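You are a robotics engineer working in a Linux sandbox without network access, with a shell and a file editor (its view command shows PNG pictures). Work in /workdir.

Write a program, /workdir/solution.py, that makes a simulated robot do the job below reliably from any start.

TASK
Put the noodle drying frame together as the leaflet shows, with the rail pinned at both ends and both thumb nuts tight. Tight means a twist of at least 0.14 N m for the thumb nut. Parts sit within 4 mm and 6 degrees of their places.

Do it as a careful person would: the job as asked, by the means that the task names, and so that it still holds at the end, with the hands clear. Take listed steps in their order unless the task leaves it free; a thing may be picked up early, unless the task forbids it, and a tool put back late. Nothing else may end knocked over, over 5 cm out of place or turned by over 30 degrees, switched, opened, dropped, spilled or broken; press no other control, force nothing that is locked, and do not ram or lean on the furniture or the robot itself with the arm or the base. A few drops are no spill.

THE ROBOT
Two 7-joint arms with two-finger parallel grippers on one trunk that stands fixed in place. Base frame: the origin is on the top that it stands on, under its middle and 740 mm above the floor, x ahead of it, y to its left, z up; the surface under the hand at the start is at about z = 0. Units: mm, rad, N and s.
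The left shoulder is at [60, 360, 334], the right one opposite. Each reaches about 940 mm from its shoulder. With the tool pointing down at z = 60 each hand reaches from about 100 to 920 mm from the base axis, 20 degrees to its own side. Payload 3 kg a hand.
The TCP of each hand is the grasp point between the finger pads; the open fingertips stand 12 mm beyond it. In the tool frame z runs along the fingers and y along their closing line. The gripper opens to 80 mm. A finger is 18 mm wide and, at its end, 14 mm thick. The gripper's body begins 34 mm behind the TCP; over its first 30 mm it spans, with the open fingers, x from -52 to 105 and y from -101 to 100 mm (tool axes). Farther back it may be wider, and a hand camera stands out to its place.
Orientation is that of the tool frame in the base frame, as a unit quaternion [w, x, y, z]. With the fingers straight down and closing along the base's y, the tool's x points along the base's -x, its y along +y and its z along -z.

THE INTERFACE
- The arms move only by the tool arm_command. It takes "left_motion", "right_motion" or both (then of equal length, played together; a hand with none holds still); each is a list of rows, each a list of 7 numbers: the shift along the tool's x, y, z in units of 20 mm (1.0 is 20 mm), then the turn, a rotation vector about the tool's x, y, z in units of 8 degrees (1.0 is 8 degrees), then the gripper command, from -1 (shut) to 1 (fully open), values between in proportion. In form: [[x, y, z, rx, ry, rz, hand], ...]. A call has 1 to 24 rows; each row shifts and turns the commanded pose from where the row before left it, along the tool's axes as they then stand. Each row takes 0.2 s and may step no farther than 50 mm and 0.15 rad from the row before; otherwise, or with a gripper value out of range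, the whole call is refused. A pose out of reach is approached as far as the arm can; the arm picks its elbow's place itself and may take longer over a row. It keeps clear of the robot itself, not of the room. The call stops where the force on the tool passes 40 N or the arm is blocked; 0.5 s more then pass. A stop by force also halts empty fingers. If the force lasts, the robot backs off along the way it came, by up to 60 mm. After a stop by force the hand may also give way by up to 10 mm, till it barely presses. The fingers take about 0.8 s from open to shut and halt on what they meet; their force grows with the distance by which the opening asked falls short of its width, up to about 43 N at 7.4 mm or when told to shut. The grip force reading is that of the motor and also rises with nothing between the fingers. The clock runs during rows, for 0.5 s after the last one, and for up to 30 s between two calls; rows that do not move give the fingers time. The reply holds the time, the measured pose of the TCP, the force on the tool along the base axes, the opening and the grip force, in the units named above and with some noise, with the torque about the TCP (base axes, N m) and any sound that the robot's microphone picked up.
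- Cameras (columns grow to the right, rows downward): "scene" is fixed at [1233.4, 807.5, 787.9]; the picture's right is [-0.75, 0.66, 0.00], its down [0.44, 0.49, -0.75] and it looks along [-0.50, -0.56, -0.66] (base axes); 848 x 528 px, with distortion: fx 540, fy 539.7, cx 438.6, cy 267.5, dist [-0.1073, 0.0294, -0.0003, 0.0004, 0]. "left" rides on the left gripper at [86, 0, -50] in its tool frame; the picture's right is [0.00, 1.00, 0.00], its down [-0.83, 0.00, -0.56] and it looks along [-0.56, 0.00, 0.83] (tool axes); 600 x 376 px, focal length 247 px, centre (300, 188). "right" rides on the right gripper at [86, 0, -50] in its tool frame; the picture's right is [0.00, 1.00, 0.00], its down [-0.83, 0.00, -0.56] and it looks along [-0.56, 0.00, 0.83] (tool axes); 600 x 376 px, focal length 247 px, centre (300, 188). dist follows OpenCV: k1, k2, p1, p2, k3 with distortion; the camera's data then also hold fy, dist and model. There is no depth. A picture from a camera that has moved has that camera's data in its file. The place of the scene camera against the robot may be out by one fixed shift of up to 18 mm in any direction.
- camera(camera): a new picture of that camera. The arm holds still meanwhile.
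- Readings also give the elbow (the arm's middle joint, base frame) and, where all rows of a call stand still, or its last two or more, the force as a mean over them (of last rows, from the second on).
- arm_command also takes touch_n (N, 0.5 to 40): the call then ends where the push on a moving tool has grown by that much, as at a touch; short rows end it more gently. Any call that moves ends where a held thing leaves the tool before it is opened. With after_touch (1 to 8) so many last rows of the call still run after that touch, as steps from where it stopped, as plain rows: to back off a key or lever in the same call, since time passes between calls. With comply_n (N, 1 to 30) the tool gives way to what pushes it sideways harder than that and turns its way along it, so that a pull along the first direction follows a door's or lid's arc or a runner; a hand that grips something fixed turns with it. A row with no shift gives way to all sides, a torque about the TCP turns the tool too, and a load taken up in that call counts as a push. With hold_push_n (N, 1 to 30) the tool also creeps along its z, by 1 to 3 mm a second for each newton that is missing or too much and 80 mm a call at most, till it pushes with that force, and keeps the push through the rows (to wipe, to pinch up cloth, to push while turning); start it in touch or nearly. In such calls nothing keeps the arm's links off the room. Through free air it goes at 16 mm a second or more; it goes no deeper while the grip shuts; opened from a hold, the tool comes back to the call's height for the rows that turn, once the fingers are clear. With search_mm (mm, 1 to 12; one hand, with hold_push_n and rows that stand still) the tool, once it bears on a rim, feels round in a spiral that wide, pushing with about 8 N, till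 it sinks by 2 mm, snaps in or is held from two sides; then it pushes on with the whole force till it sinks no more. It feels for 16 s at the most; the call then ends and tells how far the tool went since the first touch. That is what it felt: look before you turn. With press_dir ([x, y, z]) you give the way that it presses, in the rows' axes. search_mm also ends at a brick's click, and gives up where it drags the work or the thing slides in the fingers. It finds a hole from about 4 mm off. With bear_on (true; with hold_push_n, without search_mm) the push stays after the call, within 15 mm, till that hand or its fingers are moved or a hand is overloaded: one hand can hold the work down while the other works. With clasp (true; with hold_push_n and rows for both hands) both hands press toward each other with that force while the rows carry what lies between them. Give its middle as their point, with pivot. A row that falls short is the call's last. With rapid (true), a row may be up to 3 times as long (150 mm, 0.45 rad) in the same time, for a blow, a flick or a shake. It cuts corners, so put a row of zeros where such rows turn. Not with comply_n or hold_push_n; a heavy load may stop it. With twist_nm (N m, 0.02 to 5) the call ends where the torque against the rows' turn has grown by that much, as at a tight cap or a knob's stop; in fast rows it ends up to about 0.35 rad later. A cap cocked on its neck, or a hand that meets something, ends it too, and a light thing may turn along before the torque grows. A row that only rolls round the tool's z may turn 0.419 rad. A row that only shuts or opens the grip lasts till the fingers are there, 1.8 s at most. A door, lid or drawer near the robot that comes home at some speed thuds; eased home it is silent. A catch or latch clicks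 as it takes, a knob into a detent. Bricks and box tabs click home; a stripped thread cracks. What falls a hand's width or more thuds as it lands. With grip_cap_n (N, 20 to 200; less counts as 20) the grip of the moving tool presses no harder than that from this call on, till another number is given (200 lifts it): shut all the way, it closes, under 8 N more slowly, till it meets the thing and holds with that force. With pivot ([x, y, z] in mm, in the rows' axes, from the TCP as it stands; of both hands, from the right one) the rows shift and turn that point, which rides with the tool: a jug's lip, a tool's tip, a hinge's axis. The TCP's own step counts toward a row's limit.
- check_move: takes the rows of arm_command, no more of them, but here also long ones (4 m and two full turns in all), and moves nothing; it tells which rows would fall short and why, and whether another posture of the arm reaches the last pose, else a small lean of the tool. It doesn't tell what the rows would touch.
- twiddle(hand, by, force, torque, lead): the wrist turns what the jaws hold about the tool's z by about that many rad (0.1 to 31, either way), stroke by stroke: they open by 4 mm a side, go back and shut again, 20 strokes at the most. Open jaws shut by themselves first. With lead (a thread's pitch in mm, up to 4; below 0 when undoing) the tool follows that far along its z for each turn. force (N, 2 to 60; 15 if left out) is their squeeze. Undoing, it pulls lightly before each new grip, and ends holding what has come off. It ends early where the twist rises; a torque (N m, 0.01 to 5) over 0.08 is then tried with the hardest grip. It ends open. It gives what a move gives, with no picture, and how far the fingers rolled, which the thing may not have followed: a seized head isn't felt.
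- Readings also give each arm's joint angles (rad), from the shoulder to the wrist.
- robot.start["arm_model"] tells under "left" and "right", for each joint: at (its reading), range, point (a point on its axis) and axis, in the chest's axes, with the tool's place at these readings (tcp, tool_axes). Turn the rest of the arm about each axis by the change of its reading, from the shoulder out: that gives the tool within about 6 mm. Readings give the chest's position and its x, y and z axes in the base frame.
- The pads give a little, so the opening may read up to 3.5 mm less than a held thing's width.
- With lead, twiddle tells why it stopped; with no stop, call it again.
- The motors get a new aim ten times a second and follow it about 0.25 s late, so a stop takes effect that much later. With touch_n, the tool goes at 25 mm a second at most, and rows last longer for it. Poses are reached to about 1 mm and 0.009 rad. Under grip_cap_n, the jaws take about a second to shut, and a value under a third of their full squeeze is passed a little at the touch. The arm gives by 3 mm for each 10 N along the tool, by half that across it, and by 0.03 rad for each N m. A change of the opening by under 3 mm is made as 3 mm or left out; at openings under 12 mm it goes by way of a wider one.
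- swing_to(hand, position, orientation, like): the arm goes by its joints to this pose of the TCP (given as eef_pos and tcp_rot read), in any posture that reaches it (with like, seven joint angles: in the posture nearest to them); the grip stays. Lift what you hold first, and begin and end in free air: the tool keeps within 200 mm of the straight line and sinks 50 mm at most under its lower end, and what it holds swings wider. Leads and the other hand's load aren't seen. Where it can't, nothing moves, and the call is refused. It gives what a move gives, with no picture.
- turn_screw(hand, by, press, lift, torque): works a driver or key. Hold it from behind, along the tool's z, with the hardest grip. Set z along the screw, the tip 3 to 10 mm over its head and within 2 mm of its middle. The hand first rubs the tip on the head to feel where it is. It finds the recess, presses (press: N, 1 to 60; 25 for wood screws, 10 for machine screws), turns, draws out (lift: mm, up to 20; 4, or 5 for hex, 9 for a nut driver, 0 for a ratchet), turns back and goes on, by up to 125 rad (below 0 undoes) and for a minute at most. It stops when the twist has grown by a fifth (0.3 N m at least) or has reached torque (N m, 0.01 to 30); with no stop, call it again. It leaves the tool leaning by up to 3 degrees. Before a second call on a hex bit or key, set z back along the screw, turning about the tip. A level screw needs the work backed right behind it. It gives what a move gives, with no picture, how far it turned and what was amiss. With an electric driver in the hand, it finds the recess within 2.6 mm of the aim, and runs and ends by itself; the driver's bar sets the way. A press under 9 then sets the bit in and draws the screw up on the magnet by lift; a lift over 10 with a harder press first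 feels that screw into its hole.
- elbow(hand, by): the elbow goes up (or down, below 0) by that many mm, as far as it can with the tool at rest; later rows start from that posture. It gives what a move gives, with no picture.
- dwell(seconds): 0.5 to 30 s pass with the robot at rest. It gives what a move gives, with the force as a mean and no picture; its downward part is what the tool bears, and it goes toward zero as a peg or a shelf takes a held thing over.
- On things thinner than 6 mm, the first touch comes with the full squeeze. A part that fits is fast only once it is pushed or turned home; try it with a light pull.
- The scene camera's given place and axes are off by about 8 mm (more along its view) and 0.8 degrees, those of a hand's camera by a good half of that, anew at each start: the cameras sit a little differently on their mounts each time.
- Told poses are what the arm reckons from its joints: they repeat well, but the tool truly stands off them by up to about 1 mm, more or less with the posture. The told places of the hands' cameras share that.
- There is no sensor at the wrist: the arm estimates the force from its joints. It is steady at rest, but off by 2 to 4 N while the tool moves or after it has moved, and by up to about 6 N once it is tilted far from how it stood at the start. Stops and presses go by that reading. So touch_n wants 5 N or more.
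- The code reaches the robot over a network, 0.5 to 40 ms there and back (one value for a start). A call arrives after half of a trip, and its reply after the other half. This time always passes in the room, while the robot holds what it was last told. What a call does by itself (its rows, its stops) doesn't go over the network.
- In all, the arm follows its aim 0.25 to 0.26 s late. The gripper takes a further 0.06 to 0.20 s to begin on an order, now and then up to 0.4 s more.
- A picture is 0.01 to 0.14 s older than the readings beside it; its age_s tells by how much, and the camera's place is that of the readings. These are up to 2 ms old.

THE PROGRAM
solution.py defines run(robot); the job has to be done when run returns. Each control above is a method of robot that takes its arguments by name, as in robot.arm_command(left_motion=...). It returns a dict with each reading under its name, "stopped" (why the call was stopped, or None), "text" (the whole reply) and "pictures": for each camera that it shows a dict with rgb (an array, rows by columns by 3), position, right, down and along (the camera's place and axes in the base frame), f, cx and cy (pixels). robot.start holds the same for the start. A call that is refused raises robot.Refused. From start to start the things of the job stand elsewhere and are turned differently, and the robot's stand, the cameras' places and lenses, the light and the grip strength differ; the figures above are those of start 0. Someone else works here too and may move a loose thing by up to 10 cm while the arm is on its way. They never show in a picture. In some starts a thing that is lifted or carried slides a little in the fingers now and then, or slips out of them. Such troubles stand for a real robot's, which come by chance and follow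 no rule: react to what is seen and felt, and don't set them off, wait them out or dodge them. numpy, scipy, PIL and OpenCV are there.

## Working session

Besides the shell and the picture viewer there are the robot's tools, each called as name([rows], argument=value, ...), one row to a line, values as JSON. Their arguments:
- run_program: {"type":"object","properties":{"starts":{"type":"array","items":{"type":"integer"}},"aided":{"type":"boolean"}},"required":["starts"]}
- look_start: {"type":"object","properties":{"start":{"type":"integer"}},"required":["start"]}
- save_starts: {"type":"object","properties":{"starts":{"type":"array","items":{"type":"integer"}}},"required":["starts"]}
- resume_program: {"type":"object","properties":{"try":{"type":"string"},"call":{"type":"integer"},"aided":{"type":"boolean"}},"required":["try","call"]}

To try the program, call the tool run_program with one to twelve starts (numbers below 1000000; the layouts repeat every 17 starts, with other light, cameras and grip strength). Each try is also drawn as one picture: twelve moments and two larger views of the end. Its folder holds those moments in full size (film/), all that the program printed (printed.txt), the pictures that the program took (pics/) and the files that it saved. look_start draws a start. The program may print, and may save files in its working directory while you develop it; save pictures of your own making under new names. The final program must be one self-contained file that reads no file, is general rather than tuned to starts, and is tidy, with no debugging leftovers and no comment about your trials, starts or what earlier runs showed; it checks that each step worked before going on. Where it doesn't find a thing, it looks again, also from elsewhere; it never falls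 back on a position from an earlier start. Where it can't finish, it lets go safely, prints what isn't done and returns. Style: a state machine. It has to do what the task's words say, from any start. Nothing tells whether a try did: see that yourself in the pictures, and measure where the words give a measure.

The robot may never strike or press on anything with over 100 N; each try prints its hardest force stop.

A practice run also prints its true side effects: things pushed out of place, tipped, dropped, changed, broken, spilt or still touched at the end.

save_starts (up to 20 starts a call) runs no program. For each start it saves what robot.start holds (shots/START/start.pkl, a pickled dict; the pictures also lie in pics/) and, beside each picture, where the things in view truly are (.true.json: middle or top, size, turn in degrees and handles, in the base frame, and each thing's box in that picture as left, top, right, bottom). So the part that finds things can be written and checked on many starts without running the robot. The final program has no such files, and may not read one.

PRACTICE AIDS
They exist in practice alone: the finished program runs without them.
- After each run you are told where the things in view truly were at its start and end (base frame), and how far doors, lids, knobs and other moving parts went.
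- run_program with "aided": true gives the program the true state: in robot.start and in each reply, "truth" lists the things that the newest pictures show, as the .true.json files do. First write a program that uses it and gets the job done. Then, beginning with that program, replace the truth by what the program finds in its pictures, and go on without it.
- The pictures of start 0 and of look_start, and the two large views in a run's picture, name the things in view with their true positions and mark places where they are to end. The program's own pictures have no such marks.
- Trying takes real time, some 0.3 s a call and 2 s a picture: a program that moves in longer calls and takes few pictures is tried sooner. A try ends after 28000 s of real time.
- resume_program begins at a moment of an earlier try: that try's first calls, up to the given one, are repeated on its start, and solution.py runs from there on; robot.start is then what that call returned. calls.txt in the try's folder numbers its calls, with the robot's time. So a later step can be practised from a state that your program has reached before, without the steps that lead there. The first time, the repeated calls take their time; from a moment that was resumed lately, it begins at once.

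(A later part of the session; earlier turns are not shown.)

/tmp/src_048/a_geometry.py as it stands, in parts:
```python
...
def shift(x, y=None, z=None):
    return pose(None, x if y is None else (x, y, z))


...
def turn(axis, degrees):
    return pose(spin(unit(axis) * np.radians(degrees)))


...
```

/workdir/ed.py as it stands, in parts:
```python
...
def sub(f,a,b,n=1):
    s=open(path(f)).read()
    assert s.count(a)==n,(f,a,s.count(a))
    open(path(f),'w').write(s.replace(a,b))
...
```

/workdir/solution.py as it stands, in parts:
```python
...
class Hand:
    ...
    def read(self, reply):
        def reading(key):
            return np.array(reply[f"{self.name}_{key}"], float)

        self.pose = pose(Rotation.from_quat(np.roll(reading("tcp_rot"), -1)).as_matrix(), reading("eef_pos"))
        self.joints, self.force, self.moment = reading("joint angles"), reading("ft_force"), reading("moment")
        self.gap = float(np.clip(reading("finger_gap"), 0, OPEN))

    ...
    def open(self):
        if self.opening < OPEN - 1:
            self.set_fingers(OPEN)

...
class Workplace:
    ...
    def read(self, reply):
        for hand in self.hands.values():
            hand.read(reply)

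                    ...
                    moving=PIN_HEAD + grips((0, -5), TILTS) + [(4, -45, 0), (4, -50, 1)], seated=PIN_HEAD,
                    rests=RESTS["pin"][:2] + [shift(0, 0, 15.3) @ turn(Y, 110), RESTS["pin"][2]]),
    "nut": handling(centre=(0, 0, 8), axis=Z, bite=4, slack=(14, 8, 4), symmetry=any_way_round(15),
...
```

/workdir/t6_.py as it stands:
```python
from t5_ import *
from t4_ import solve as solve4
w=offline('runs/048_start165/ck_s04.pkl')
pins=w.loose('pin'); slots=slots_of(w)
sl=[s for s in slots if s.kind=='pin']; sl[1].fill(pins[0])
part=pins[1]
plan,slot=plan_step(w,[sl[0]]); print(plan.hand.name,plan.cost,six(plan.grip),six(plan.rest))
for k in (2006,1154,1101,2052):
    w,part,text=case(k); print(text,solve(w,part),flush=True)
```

```bash
cd /workdir; cat src/f_hands.py; sed -n 1,75p src/b_shapes.py
```

```text
# ----------------------------------------------------------------------------
# The hands: readings and moves
# ----------------------------------------------------------------------------

LEG = np.array([0.4, 0.4, 0.5, 0.5, 0.55, 0.55, 0.85])     # rad: longer swings stray from their planned way


class Trouble(Exception):
    """A step did not work out."""


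class NoRoom(Trouble):
    """An arm has no way to where it is wanted."""


def tool_turn(yaw, tilt):
    """The tool pointing down, tilted about its closing line and turned about the
    vertical. With a tilt above 0 the camera swings down and looks flatter."""
    return turn(Z, yaw) @ turn(Y, -tilt) @ DOWN


def between(waypoints, step, degrees):
    """Poses that lead through the waypoints by steps no larger than these."""
    poses = [waypoints[0]]
    for a, b in zip(waypoints, waypoints[1:]):
        distance, angle = apart(a, b)
        count = max(1, int(np.ceil(max(distance / step, angle / degrees))))
        poses += [blend(a, b, (k + 1) / count) for k in range(count)]
    return poses


class Hand:
    def __init__(self, robot, name, report):
        self.robot, self.name, self.report = robot, name, report
        self.arm = Arm(robot.start, name)
        self.slim_arm = Arm(robot.start, name, link_room=1.5, palm_room=0.7)
        self.read(robot.start)
        self.aim = self.pose                # the commanded pose
        self.opening = self.gap             # the commanded opening
        self.told_mount = inverse(self.pose) @ camera_pose(robot.start["pictures"][name])
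        self.mount = Node(self.told_mount, name)
        self.side = 1 if name == "left" else -1
        self.load, self.held_width, self.parked = None, 0.0, False

    def read(self, reply):
        def reading(key):
            return np.array(reply[f"{self.name}_{key}"], float)

        self.pose = pose(Rotation.from_quat(np.roll(reading("tcp_rot"), -1)).as_matrix(), reading("eef_pos"))
        self.joints, self.force, self.moment = reading("joint angles"), reading("ft_force"), reading("moment")
        self.gap = float(np.clip(reading("finger_gap"), 0, OPEN))

    def call(self, control, **arguments):
        reply = getattr(self.robot, control)(**arguments)
        self.report(reply)
        distance, angle = apart(self.aim, self.pose)
        if reply["stopped"] or distance > 6 or angle > 3:
            self.aim = self.pose
        if self.load and self.gap < self.held_width - 6.5:
            raise Trouble(f"the {self.load.kind} has slipped out of the fingers")
        return reply

    def load_bulk(self):
        return self.load.shape.hull.moved(self.load.local) if self.load else Boxes()

    def hand_bulk(self):
        return self.arm.hand_bulk(self.gap, self.load_bulk())

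    def bulk(self):
        return self.arm.bulk(self.joints, self.hand_bulk())

    def glide(self, *targets, step=30.0, rest=0, **options):
        """Straight moves of the tool through the targets; tells why they stopped, if they did."""
        poses = between([self.aim, *targets], step, min(step / 5 + 1, 7.5))
        poses += poses[-1:] * rest
        for first in range(0, len(poses) - 1, 24):
            chunk = poses[first:first + 25]
            moves = [inverse(a) @ b for a, b in zip(chunk, chunk[1:])]
            rows = [np.r_[m[:3, 3] / 20, np.degrees(spin_of(m)) / 8, self.opening / 40 - 1].tolist() for m in moves]
            self.aim = chunk[-1]
            stopped = self.call("arm_command", **{f"{self.name}_motion": rows}, **options)["stopped"]
            if stopped or self.aim is not chunk[-1]:
                return stopped or "the arm fell short"
        return None

    def set_fingers(self, opening):
        self.opening = float(np.clip(opening, 0, OPEN))
        self.glide(self.aim, rest=1)

    def open(self):
        if self.opening < OPEN - 1:
            self.set_fingers(OPEN)

    def swing(self, joints, target=None):
        """One short move by the joints, made in halves where it is refused."""
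        before, self.aim = self.aim, self.arm.forward(joints) if target is None else target
        orientation = np.roll(Rotation.from_matrix(self.aim[:3, :3]).as_quat(), 1)
        try:
            stopped = self.call("swing_to", hand=self.name, position=self.aim[:3, 3].tolist(),
                                orientation=orientation.tolist(), like=np.asarray(joints).tolist())["stopped"]
        except self.robot.Refused as refusal:
            self.aim = before
            if np.abs(joints - self.joints).max() < 0.15:
                raise Trouble(f"the {self.name} arm would not swing: {refusal}") from None
            self.swing((self.joints + joints) / 2)
            return self.swing(joints, target)
        if stopped:
            raise Trouble(f"the {self.name} arm did not get there: {stopped}")

    def follow(self, path, target):
        """Swings through joint waypoints to a pose; gives up where the arm takes another posture."""
        legs = [q for a, b in zip(path, path[1:]) for q in np.linspace(a, b, int(max(abs(b - a) / LEG)) + 2)[1:]]
        for joints in legs[:-1]:
            self.swing(joints)
            if np.abs(self.joints - joints).max() > 0.15:
                return False
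        self.swing(legs[-1], target)
        return np.abs(self.joints - legs[-1]).max() < 0.4
# ----------------------------------------------------------------------------
# Models of the parts, each in the axes that it has in the finished frame:
# x along the plank, y across it, z up
# ----------------------------------------------------------------------------

PLANK_TOP = 28.0
POST_X = 116.0           # middle of each upright from the middle of the plank
TENON = 25.0             # length of an upright's lower tenon
WINDOW = 70.0            # height of the rail's window over the lower shoulder
SHOULDER = 170.0         # height of the upper shoulder over the lower one
NECK_TOP = 190.0         # end of the upper tenon
STUD_TOP = 207.0
RAIL_END = 152.0
PIN_X = 134.0
SHANK = 28.0
ARM_TOP = 22.0
NOTCHES = (-92.0, -62.0, -32.0, 32.0, 62.0, 92.0)
NOTCH_FLOOR = 12.7
ROD_RADIUS = 6.0
NUT_TOP = 16.0


class Shape:
    """Edges to be matched with pictures, and boxes that stand for the solid."""

    STEP = 2.5

    def __init__(self, kind, colour):
        self.kind, self.colour = kind, colour
        self.edges = np.zeros((0, 14))   # point, tangent, both face normals, convex, smooth
        self.lathes = []
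        self.solid = Boxes()             # lies within the part: what hides things
        self.hull = Boxes()              # encloses the part: what the robot avoids

    def edge(self, a, b, n1, n2, convex=True):
        a, b = np.asarray(a, float), np.asarray(b, float)
        count = max(1, int(length(b - a) / self.STEP) - 1)
        s = np.linspace(0, 1, count + 2)[1:-1, None]
        rest = np.tile(np.r_[unit(b - a), unit(n1), unit(n2), convex, False], (count, 1))
        self.edges = np.vstack([self.edges, np.hstack([a + s * (b - a), rest])])

    def prism(self, outline, axes, low, high, hole=False):
        """An anticlockwise outline in the first two axes, drawn out along the third."""
        u, v, w = np.array(axes, float)
        outline = np.array(outline[::-1] if hole else outline, float)
        sides = np.roll(outline, -1, 0) - outline
        points = outline[:, :1] * u + outline[:, 1:] * v
        normals = unit(sides[:, 1:] * u - sides[:, :1] * v)
        for k, a in enumerate(points):
            b = points[(k + 1) % len(points)]
            self.edge(a + low * w, b + low * w, normals[k], -w)
            self.edge(a + high * w, b + high * w, normals[k], w)
            convex = sides[k - 1, 0] * sides[k, 1] > sides[k - 1, 1] * sides[k, 0]
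            self.edge(a + low * w, a + high * w, normals[k - 1], normals[k], convex)

    def ring(self, T, radius, before, after, convex=True, smooth=False):
        """A circle about T's z between two faces with (radial, axial) normals."""
        a = np.linspace(0, 2 * np.pi, max(16, int(radius * 3.5)), endpoint=False)
        out = np.c_[np.cos(a), np.sin(a), 0 * a] @ T[:3, :3].T
        axis = T[:3, 2]
        rows = np.hstack([T[:3, 3] + radius * out, np.cross(axis, out),
                          before[0] * out + before[1] * axis, after[0] * out + after[1] * axis,
                          np.tile([convex, smooth], (len(a), 1))])
        self.edges = np.vstack([self.edges, rows])

    def lathe(self, profile, T=pose()):
        """A (radius, height) profile, from the bottom up, turned about T's z."""
        profile = np.array(profile, float)
        sides = unit(np.diff(profile, axis=0))
        normals = np.c_[sides[:, 1], -sides[:, 0]]
        for k in range(1, len(sides)):
            convex = sides[k - 1, 0] * sides[k, 1] > sides[k - 1, 1] * sides[k, 0]
            self.ring(T @ shift(0, 0, profile[k, 1]), profile[k, 0], normals[k - 1], normals[k], convex,
                      smooth=sides[k - 1] @ sides[k] > 0.8)
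        for (r0, h0), (r1, h1), normal in zip(profile, profile[1:], normals):
```

```bash
cd /workdir; cat src/d_finding.py
```

```text
# ----------------------------------------------------------------------------
# Finding things in pictures
# ----------------------------------------------------------------------------

# Ranges of redness, blueness and brightness (see colour_logs), each less the table's
COLOURS = {
    "table": ((-0.2, 0.17), (-0.15, 0.13), (-1.3, 1.0)),
    "brown": ((0.45, 1.0), (-0.27, 0.2), (-1.9, 0.3)),
    "pale": ((0.25, 0.7), (-0.29, 0.04), (-0.9, 1.0)),
    "red": ((0.72, 3.0), (0.24, 2.0), (-2.7, 0.2)),
    "brass": ((0.08, 0.8), (-2.0, -0.23), (-1.6, 1.2)),
    "blue": ((-0.4, 0.3), (0.15, 1.0), (-2.2, 0.0)),
    "glare": ((0.08, 0.6), (0.06, 0.5), (0.1, 3.0)),
}
WOOD = {"brown", "pale"}

# How each kind of thing can lie, the usual ways first
RESTS = {
    "plank": [pose()],
    "upright": [shift(0, 0, 8) @ turn(Y, 90) @ shift(0, 0, -85), shift(0, 0, 23) @ turn(X, 90) @ shift(0, 0, -85)],
    "rail": [shift(0, 0, 10), shift(0, 0, 10) @ turn(X, 90)],
    "arm": [pose(), shift(0, 0, 14) @ turn(Y, 90) @ shift(0, 0, -11), shift(0, 0, ARM_TOP) @ turn(Y, 180)],
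    "pin": [shift(0, 0, SHANK + 1), shift(0, 0, 9) @ turn(Y, 90), shift(0, 0, 20) @ turn(Y, 180)],
    "nut": [pose(), shift(0, 0, 12.4) @ turn(Y, 90) @ shift(0, 0, -8), shift(0, 0, NUT_TOP) @ turn(Y, 180)],
    "rod": [shift(0, 0, 16), shift(0, 0, ROD_RADIUS), shift(0, 0, PLANK_TOP + SHOULDER + ARM_TOP + 2)],
    "block": [pose()],
}
SUPPORTS = {"plank": (PLANK_TOP, 190), "block": (30.0, 55)}     # height and radius of tops that things can fall on
LONG = {"upright": Z, "rail": X, "arm": Y, "rod": X}
FLAT = (8, 8, 0.06, 0.03, 0.03, 4)     # leeway of a thing that lies on the table
ROUGH = (10, 10, 10, 0.8, 0.8, 4)      # the same, as an uncorrected camera sees it
ASKEW = (5, 5, 5, 6, 6, 4)             # leeway of a thing that has fallen on others
CONVINCING = 0.63                      # least merit of a thing that counts as seen


def colour_logs(view):
    red, green, blue = np.log(view.smooth + 4).transpose(2, 0, 1)
    return np.dstack([red - green, blue + red / 2 - 1.5 * green, green])


def table_colour(view):
    """The commonest blue-green colour in a view."""
    logs = colour_logs(view)[::3, ::3].reshape(-1, 3)
    logs = logs[(logs[:, 0] < -0.05) & (logs[:, 1] < -0.05) & (logs[:, 1] > -0.45)]
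    return np.median(logs, axis=0) if len(logs) > 2000 else None


def colour_map(view, colour):
    """How well each pixel fits a colour, from 0 to 1."""
    if colour not in view.cache:
        logs = colour_logs(view) - view.table_colour
        low, high = np.array(COLOURS[colour]).T
        depth = np.minimum(logs - low, high - logs) / (0.08, 0.08, 0.3)
        view.cache[colour] = np.clip(depth.min(2) + 0.5, 0, 1).astype(np.float32)
    return view.cache[colour]


def corners(boxes):
    signs = np.array(list(itertools.product(both(1), repeat=3)))
    return np.array([carry(T, signs * (half + radius))
                     for T, half, radius in zip(boxes.poses, boxes.halves, boxes.radii)]).reshape(-1, 8, 3)


def silhouette(view, boxes):
    """The pixels that boxes cover."""
    mask, camera = np.zeros(view.rgb.shape[:2], np.uint8), view.camera
    for box in corners(boxes):
        depth = carry(inverse(camera), box)[:, 2]
        if depth.max() > 10:
            front, back = box[depth > 10], box[depth <= 10]
            a, b = depth[depth > 10, None], depth[None, depth <= 10]
            cut = front[:, None] + ((a - 10) / (a - b))[..., None] * (back[None] - front[:, None])
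            pixels = view.project(np.vstack([front, cut.reshape(-1, 3)]), camera)
            cv2.fillConvexPoly(mask, cv2.convexHull(np.round(pixels).astype(np.int32)), 1)
    return mask


def bare_wood(view, plank):
    """The pixels of the plank that show nothing lighter or redder lying on it."""
    mask, logs = silhouette(view, plank.shape.hull.grown(2).moved(plank.local)), colour_logs(view)
    if not mask.any():
        return mask
    excess = logs - np.percentile(logs[mask > 0], 45, axis=0)
    return mask & (excess[..., 0] < 0.09) & (excess[..., 2] < 0.17)


def ground(region, cell, height=0.0):
    """A grid of points over ((x0, x1), (y0, y1)), indexed by y and x."""
    x, y = np.meshgrid(*[np.arange(low, high, cell) for low, high in region])
    return np.dstack([x, y, np.full_like(x, height)])


def guesses(view, shape, rest, region, known, count):
    """Poses within a region at which a patch of the thing's colour has its outline."""
    box = corners(shape.hull.moved(rest))
    if shape.kind == "pin" and abs(rest[2, 2]) > 0.5:
        box = box[1:]
    low, high = box.min((0, 1)), box.max((0, 1))
    size = (high - low)[:2].max()
    cell = 2.0 if size < 100 else 3.0
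    reach = int((np.abs([low[:2], high[:2]]).max() * 1.15 + 30) / cell)
    points = ground([(a - reach * cell, b + reach * cell) for a, b in region], cell, (low[2] + high[2]) / 2)
    pixels = view.project(points)
    hidden = silhouette(view, view.bulk)
    for p in known:
        if p.kind == "leaflet" or p.shape.colour == shape.colour or WOOD >= {p.shape.colour, shape.colour}:
            hidden |= (bare_wood(view, p) if p.kind == "plank"
                       else silhouette(view, p.shape.solid.grown(2).moved(p.world(view.tools))))
    seen = sample(1 - hidden.astype(np.float32), pixels)
    patch = sample(colour_map(view, shape.colour), pixels) * seen
    sight = view.camera[:3, 3] - points[patch > 0.5].mean(0) if (patch > 0.5).any() else Z
    smear = min(length(sight[:2]) / max(sight[2], 1), 1.5) * (high[2] - low[2]) / 2
    round_about = size < 30 and abs(rest[2, 2]) > 0.5
    best, yaws = None, None
    for yaw in [0] if round_about else np.arange(0, 360 if shape.kind == "pin" else 180, min(1300 / size, 30)):
        inner = np.zeros((2 * reach + 1,) * 2, np.uint8)
        for b in box:
            outline = carry(turn(Z, yaw), b)[:, :2] / cell + reach
            cv2.fillConvexPoly(inner, cv2.convexHull(np.round(outline * 16).astype(np.int32)), 1, shift=4)
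        away = cv2.distanceTransform(1 - inner, cv2.DIST_L2, 3) * cell
        halo = (away > smear + 1) & (away < smear + 10)
        template = (inner / inner.sum() - 1.0 * halo / halo.sum()).astype(np.float32)
        score = cv2.matchTemplate(patch, template, cv2.TM_CCORR)
        score = cv2.GaussianBlur(score, (0, 0), 1.0)
        if best is None:
            best, yaws = score, np.zeros(score.shape)
        else:
            yaws[score > best] = yaw
            best = np.maximum(best, score)
    found = []
    spacing = int(max((high - low)[:2].min() / 2, 12) / cell) * 2 + 1
    peaks = np.argwhere((best >= cv2.dilate(best, np.ones((spacing, spacing), np.uint8))) & (best > 0.25))
    for row, column in sorted(peaks.tolist(), key=lambda p: -best[p[0], p[1]])[:count]:
        x, y, _ = points[row + reach, column + reach]
        found.append((best[row, column], shift(x, y, 0) @ turn(Z, yaws[row, column]) @ rest))
    return found


def leaflet_guess(views, region):
    """The pose at which the leaflet's outline has the table outside it and none inside."""
    edges = SHAPES["leaflet"].edges[::16]
    outward = unit(edges[:, 6:9] + edges[:, 9:12])
    yaws = np.arange(-40, 41, 5)
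    for cell in (24, 8, 3):
        spots = ground(region, cell).reshape(-1, 1, 3)
        scores = np.zeros((len(yaws), len(spots)))
        for (k, yaw), view in itertools.product(enumerate(yaws), views):
            out, inner = (view.project(spots + carry(turn(Z, yaw), edges[:, :3] + s * cell * outward)) for s in (1, -1))
            table = colour_map(view, "table")
            scores[k] += ((sample(table, out) - 1.5 * sample(table, inner)) * view.inside(inner)).sum(1)
        k, spot = np.unravel_index(scores.argmax(), scores.shape)
        region = [(middle - 2 * cell, middle + 2 * cell) for middle in spots[spot, 0, :2]]
        best = shift(spots[spot, 0]) @ turn(Z, yaws[k])
        yaws = yaws[k] + np.arange(-3, 4) * cell / 14
    return best


def find_leaflet(views):
    """The leaflet, if its outline is borne out by one of the views."""
    guess = leaflet_guess(views, ((100, 800), both(600)))
    for view in views:
        seen = Part("leaflet", guess)
        search([view], seen, [], (16, 16, 10, 0, 0, 2))
        result = fit([view], [seen], {seen: ROUGH})
        if result.share(seen) > 0.8 and result.amount(seen) > 35:
            return Part("leaflet", guess)
    return None


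def colour_fit(views, part, others):
    """How much of the part's bulk shows its colour, less what spills over its outline
    (0 to 1), and the largest share of the part that one view shows free of glare."""
    filled, spilt, shown = [np.zeros(0)], [np.zeros(1)], 0.0
    for view in views:
        T, eye = part.world(view.tools), view.camera[:3, 3]
        near = [o.shape.solid.grown(1).moved(o.world(view.tools)) for o in others if o is not part]
        points = carry(T, part.shape.inner_points())
        pixels = view.project(points)
        clear = view.inside(pixels) & (sample(colour_map(view, "glare"), pixels) < 0.5)
        clear[clear] = ~Boxes.joined([view.bulk] + near).hide(points[clear], eye)
        if clear.mean() < 0.15:
            continue
        shown, colour = max(shown, clear.mean()), colour_map(view, part.shape.colour)
        filled.append(sample(colour, pixels[clear]))
        e = view.visible_edges(part, others)
        beside = (e.pixels + e.normals * (2 + 2.5 * view.focal[0] / length(T[:3, 3] - eye)))[e.rim]
        taken = silhouette(view, Boxes.joined(near + [part.shape.solid.moved(T)]))
        spilt.append(sample(colour, beside[sample(taken, beside) == 0]))
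    filled = np.concatenate(filled)
    return filled.sum() / max(len(filled), 1) * (1 - np.concatenate(spilt).mean()), shown


def merit(views, part, others, leeway):
    """Fits a part to the views and tells how convincing it is there, from 0 to 1."""
    share = fit(views, [part], {part: leeway}, others).share(part)
    return float(np.sqrt(share * colour_fit(views, part, others)[0]))


def rolled_over(views, rail, others):
    """Whether close views show a rail's pin holes, as dark spots, in other faces than its pose has them."""
    votes = 0
    for view, end, normal in itertools.product(views, both(1), (Z, -Z, Y, -Y)):
        T, eye = rail.world(view.tools), view.camera[:3, 3]
        points = carry(T, np.outer(end * (PIN_X + np.array([3, 1.5, 0, -1.5, -3, -13, -16])), X) + 10 * normal)
        sight, pixels = eye - points[2], view.project(points)
        screens = Boxes.joined([view.bulk] + [o.shape.solid.grown(2).moved(o.world(view.tools))
                                              for o in others if o is not rail])
        if (length(sight) < 450 and angle_between(sight, T[:3, :3] @ normal) < 62 and view.inside(pixels).all()
                and not screens.hide(points, eye).any()):
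            red = sample(view.smooth, pixels)[:, 0]
            ratio = red[:5].min() / max(red[5:].min(), 1)
            print('  hole',view.mount.parent,end,normal,round(length(sight)),round(ratio,2),file=LOG)
            votes += (int(ratio < 0.55) - int(ratio > 0.8)) * (1 if normal[2] else -1)
    return votes < 0


def colour_along(views, part, others, span):
    """By how much a long part has to be slid along to cover most of its colour and least of the table's."""
    axis, steps = LONG[part.kind], np.arange(-span, span + 1)
    reach = span + int(np.ptp(part.shape.edges[:, :3] @ axis) / 2)
    line = carry(part.local, part.shape.middle() + np.outer(np.arange(-reach, reach + 1), axis))
    shown = np.zeros(len(line))
    for view in views:
        screens = Boxes.joined([view.bulk] + [o.shape.solid.grown(1).moved(o.world(view.tools)) for o in others])
        own, table = (sample(colour_map(view, colour), view.project(line)) for colour in (part.shape.colour, "table"))
        shown += (own - table) * ~screens.hide(line, view.camera[:3, 3])
    return steps[np.argmax(np.convolve(shown, np.ones(len(line) - 2 * span), "valid") - 0.05 * np.abs(steps))]


def slid_along(views, part, others, span):
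    """Slides a long part that lies loose to where the views show its ends, and tells whether that was far."""
    if part.kind not in LONG:
        return False
    axis, others = LONG[part.kind], [other for other in others if other is not part]
    trials = []
    for step, reach in ((0, span), (colour_along(views, part, others, span), 5)):
        slid = Part(part.kind, part.local @ shift(step * axis))
        search_in(part.local, views, slid, others, np.r_[reach * axis, 0, 0, 0])
        trials += [(colour_fit(views, slid, others)[0], slid.local)] if apart(slid.local, part.local)[0] > 7 else []
    score, best = max(trials, key=lambda trial: trial[0], default=(0, None))
    print('  along',part.kind,[(round(t[0],3),round(apart(t[1], part.local)[0])) for t in trials],trials and round(colour_fit(views, part, others)[0],3),file=LOG)
    if not trials or score < colour_fit(views, part, others)[0] + 0.02:
        return False
    part.local = best
    return True


def askew(views, view, part, others):
    """A part that one view shows, tried at all heights and slants: how convincing it is then, and the part."""
    part, middle = Part(part.kind, part.local), carry(part.local, part.shape.middle())
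    sight, along = unit(middle - view.camera[:3, 3]), np.ptp(part.shape.edges[:, :3], axis=0).argmax()
    part.local = shift(sight * 14 / sight[2]) @ part.local
    axes = aligned(-Z, sight) @ turn(Z, heading(part.local[:3, along]))
    search_in(axes, views, part, others, (6, 6, 26, 0 if part.kind in ("rod", "pin") else 24, 18, 3))
    score = merit(views, part, others, ASKEW)
    depth = -carry(part.local, part.shape.edges[:, :3])[:, 2].min()
    return score - 0.06 if depth < 3 else 0.0, part


def around(T, radius):
    return [(middle - radius, middle + radius) for middle in T[:2, 3]]


def on_tops(kind, known):
    """The ways in which a part can lie on top of a known thing, each with the region for that."""
    tops = [(p.local, *SUPPORTS[p.kind]) for p in known if p.kind in SUPPORTS and kind not in SUPPORTS]
    return [(shift(0, 0, height) @ rest, around(T, radius)) for T, height, radius in tops
            for rest in RESTS[kind] if rest[2, 3] < 100]


def find(kind, views, known, region, count=1, rests=None, leeway=FLAT):
    """Up to count things of a kind that the hands' cameras show within a region, the most convincing
    first. Unless it is told how they lie, they may lie in any way, also askew on other things."""
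    shape, trials = SHAPES[kind], []
    doubt = {"plank": 45, "pin": 8, "nut": 8, "rod": 10}.get(kind, 16)
    spans = (doubt, doubt, leeway[2], 0, 0, {"pin": 15, "nut": 90, "rod": 2.5}.get(kind, 5))
    for rest, area in [(rest, region) for rest in rests or RESTS[kind]] + ([] if rests else on_tops(kind, known)):
        seeds = [(score, T, view) for view in views if view.mount.parent
                 for score, T in guesses(view, shape, rest, area, known, count + 2)]
        tried = []
        for _, T, view in sorted(seeds, key=lambda seed: -seed[0]):
            if len(tried) > 2 * count + 2 or any(length(T[:3, 3] - t[:3, 3]) < 7 for t in tried):
                continue
            tried.append(T)
            for flip in (0, 180) if kind in ("upright", "arm", "nut") and abs(rest[2, 2]) < 0.5 else (0,):
                part = Part(kind, T @ inverse(rest) @ turn(Z, flip) @ rest)
                search([view], part, known, spans)
                if not rests and colour_fit([view], part, known)[0] > 0.35:
                    trials.append(askew(views, view, part, known))
                slid_along(views, part, known, 40)
                trials.append((merit(views, part, known, leeway), part))
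    found, solid = [], [other for other in known if (kind, other.kind) != ("pin", "block")]
    for score, part in sorted(trials, key=lambda trial: -trial[0]):
        part.score = score
        taken = Boxes.joined([other.shape.solid.moved(other.world(views[0].tools)) for other in solid + found])
        if score > CONVINCING and shape.solid.moved(part.local).gaps(taken).min() > -4:
            if kind == "rail" and rolled_over(views, part, known):
                part.local = part.local @ turn(X, 90)
            found.append(part)
    if 0 < len(found) < count:
        found += find(kind, views, known + found, region, count - len(found), rests, leeway)
    return found[:count]


def lies_otherwise(views, part, others):
    """Gives a loose part the pose that close views bear out, and tells whether that differs much."""
    others = [other for other in others if other is not part]
    if part.kind in LONG:
        return slid_along(views, part, others, 100)
    score = merit(views, Part(part.kind, part.local), others, FLAT)
    for seen in find(part.kind, views, others, around(part.local, 25)) if score < 0.86 else []:
        if (seen.score > score + 0.06 and apart(seen.local, part.local)[0] < 40
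                and angle_between(seen.local[:3, 2], part.local[:3, 2]) > 20):
            part.local = seen.local
            return True
    return False


def calibrate(views, plank, others):
    """Corrects the cameras' mounts so that all views agree about the plank."""
    matches = []
    for view in views:
        seen = Part("plank", plank.local)
        doubt = 10 + 0.075 * apart(view.camera, plank.local)[0]
        search_in(view.camera, [view], seen, others, (doubt, doubt, 20, 0, 0, 2))
        result = fit([view], [seen], {seen: ROUGH}, others, (5, 4, 2.5, 1.5))
        if result.share(seen) > 0.7:
            result.matches[0].part = plank
            matches += result.matches
    if matches:
        fit(views, [plank], {plank: FLAT, **camera_leeway(views)}, others, (40, 12, 4, 1.5), matches)
    return {m.view for m in matches}


def camera_leeway(views):
    free = {}
    for view in views:
        if view.mount.parent:
            free[view.mount] = (6, 6, 6, 0.6, 0.6, 0.6)
            free[view.tools[view.mount.parent]] = (0.5, 0.5, 0.5, 0.08, 0.08, 0.08)
        else:
            free[view.mount] = (15, 15, 15, 0.9, 0.9, 0.9)
    return free
```

```bash
cd /workdir; cat > e_.py <<'E'
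from ed import sub
sub('h_','shift(0, 0, 15.3) @ turn(Y, 110)','shift(0, 0, 16.6) @ turn(Y, 115)')
s=open('src/a_geometry.py').read()
doc='''"""Puts the noodle drying frame together in the order of its leaflet: the uprights into the plank,
the rail through their windows, the pins, the notched arms, the thumb nuts and the rods.

The parts are found by fitting models of their edges and colours to the cameras' pictures, and
are measured again in the hand and in their places. Job, at the end of the file, is the state
machine; all before it is what its states work with.
"""

'''
if not s.startswith('"""'): open('src/a_geometry.py','w').write(doc+s)
E
python3 e_.py; timeout 300 python3 t6_.py 0 2>&1 | head -1 | cut -c1-200; python3 build.py && python3 lint.py; head -12 solution.py; md5sum solution.py
```

```text
right 3.3471180240963485 [  1.65  -9.36   1.52 -45.02  37.77  92.3 ] [ 696.   -382.     16.6  -151.81    0.     96.71]
2790 lines
"""Puts the noodle drying frame together in the order of its leaflet: the uprights into the plank,
the rail through their windows, the pins, the notched arms, the thumb nuts and the rods.

The parts are found by fitting models of their edges and colours to the cameras' pictures, and
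are measured again in the hand and in their places. Job, at the end of the file, is the state
machine; all before it is what its states work with.
"""

import contextlib
import copy
import functools
import itertools
6c256aae3cd8b651fe2d4f4b80bb56e5  solution.py
```

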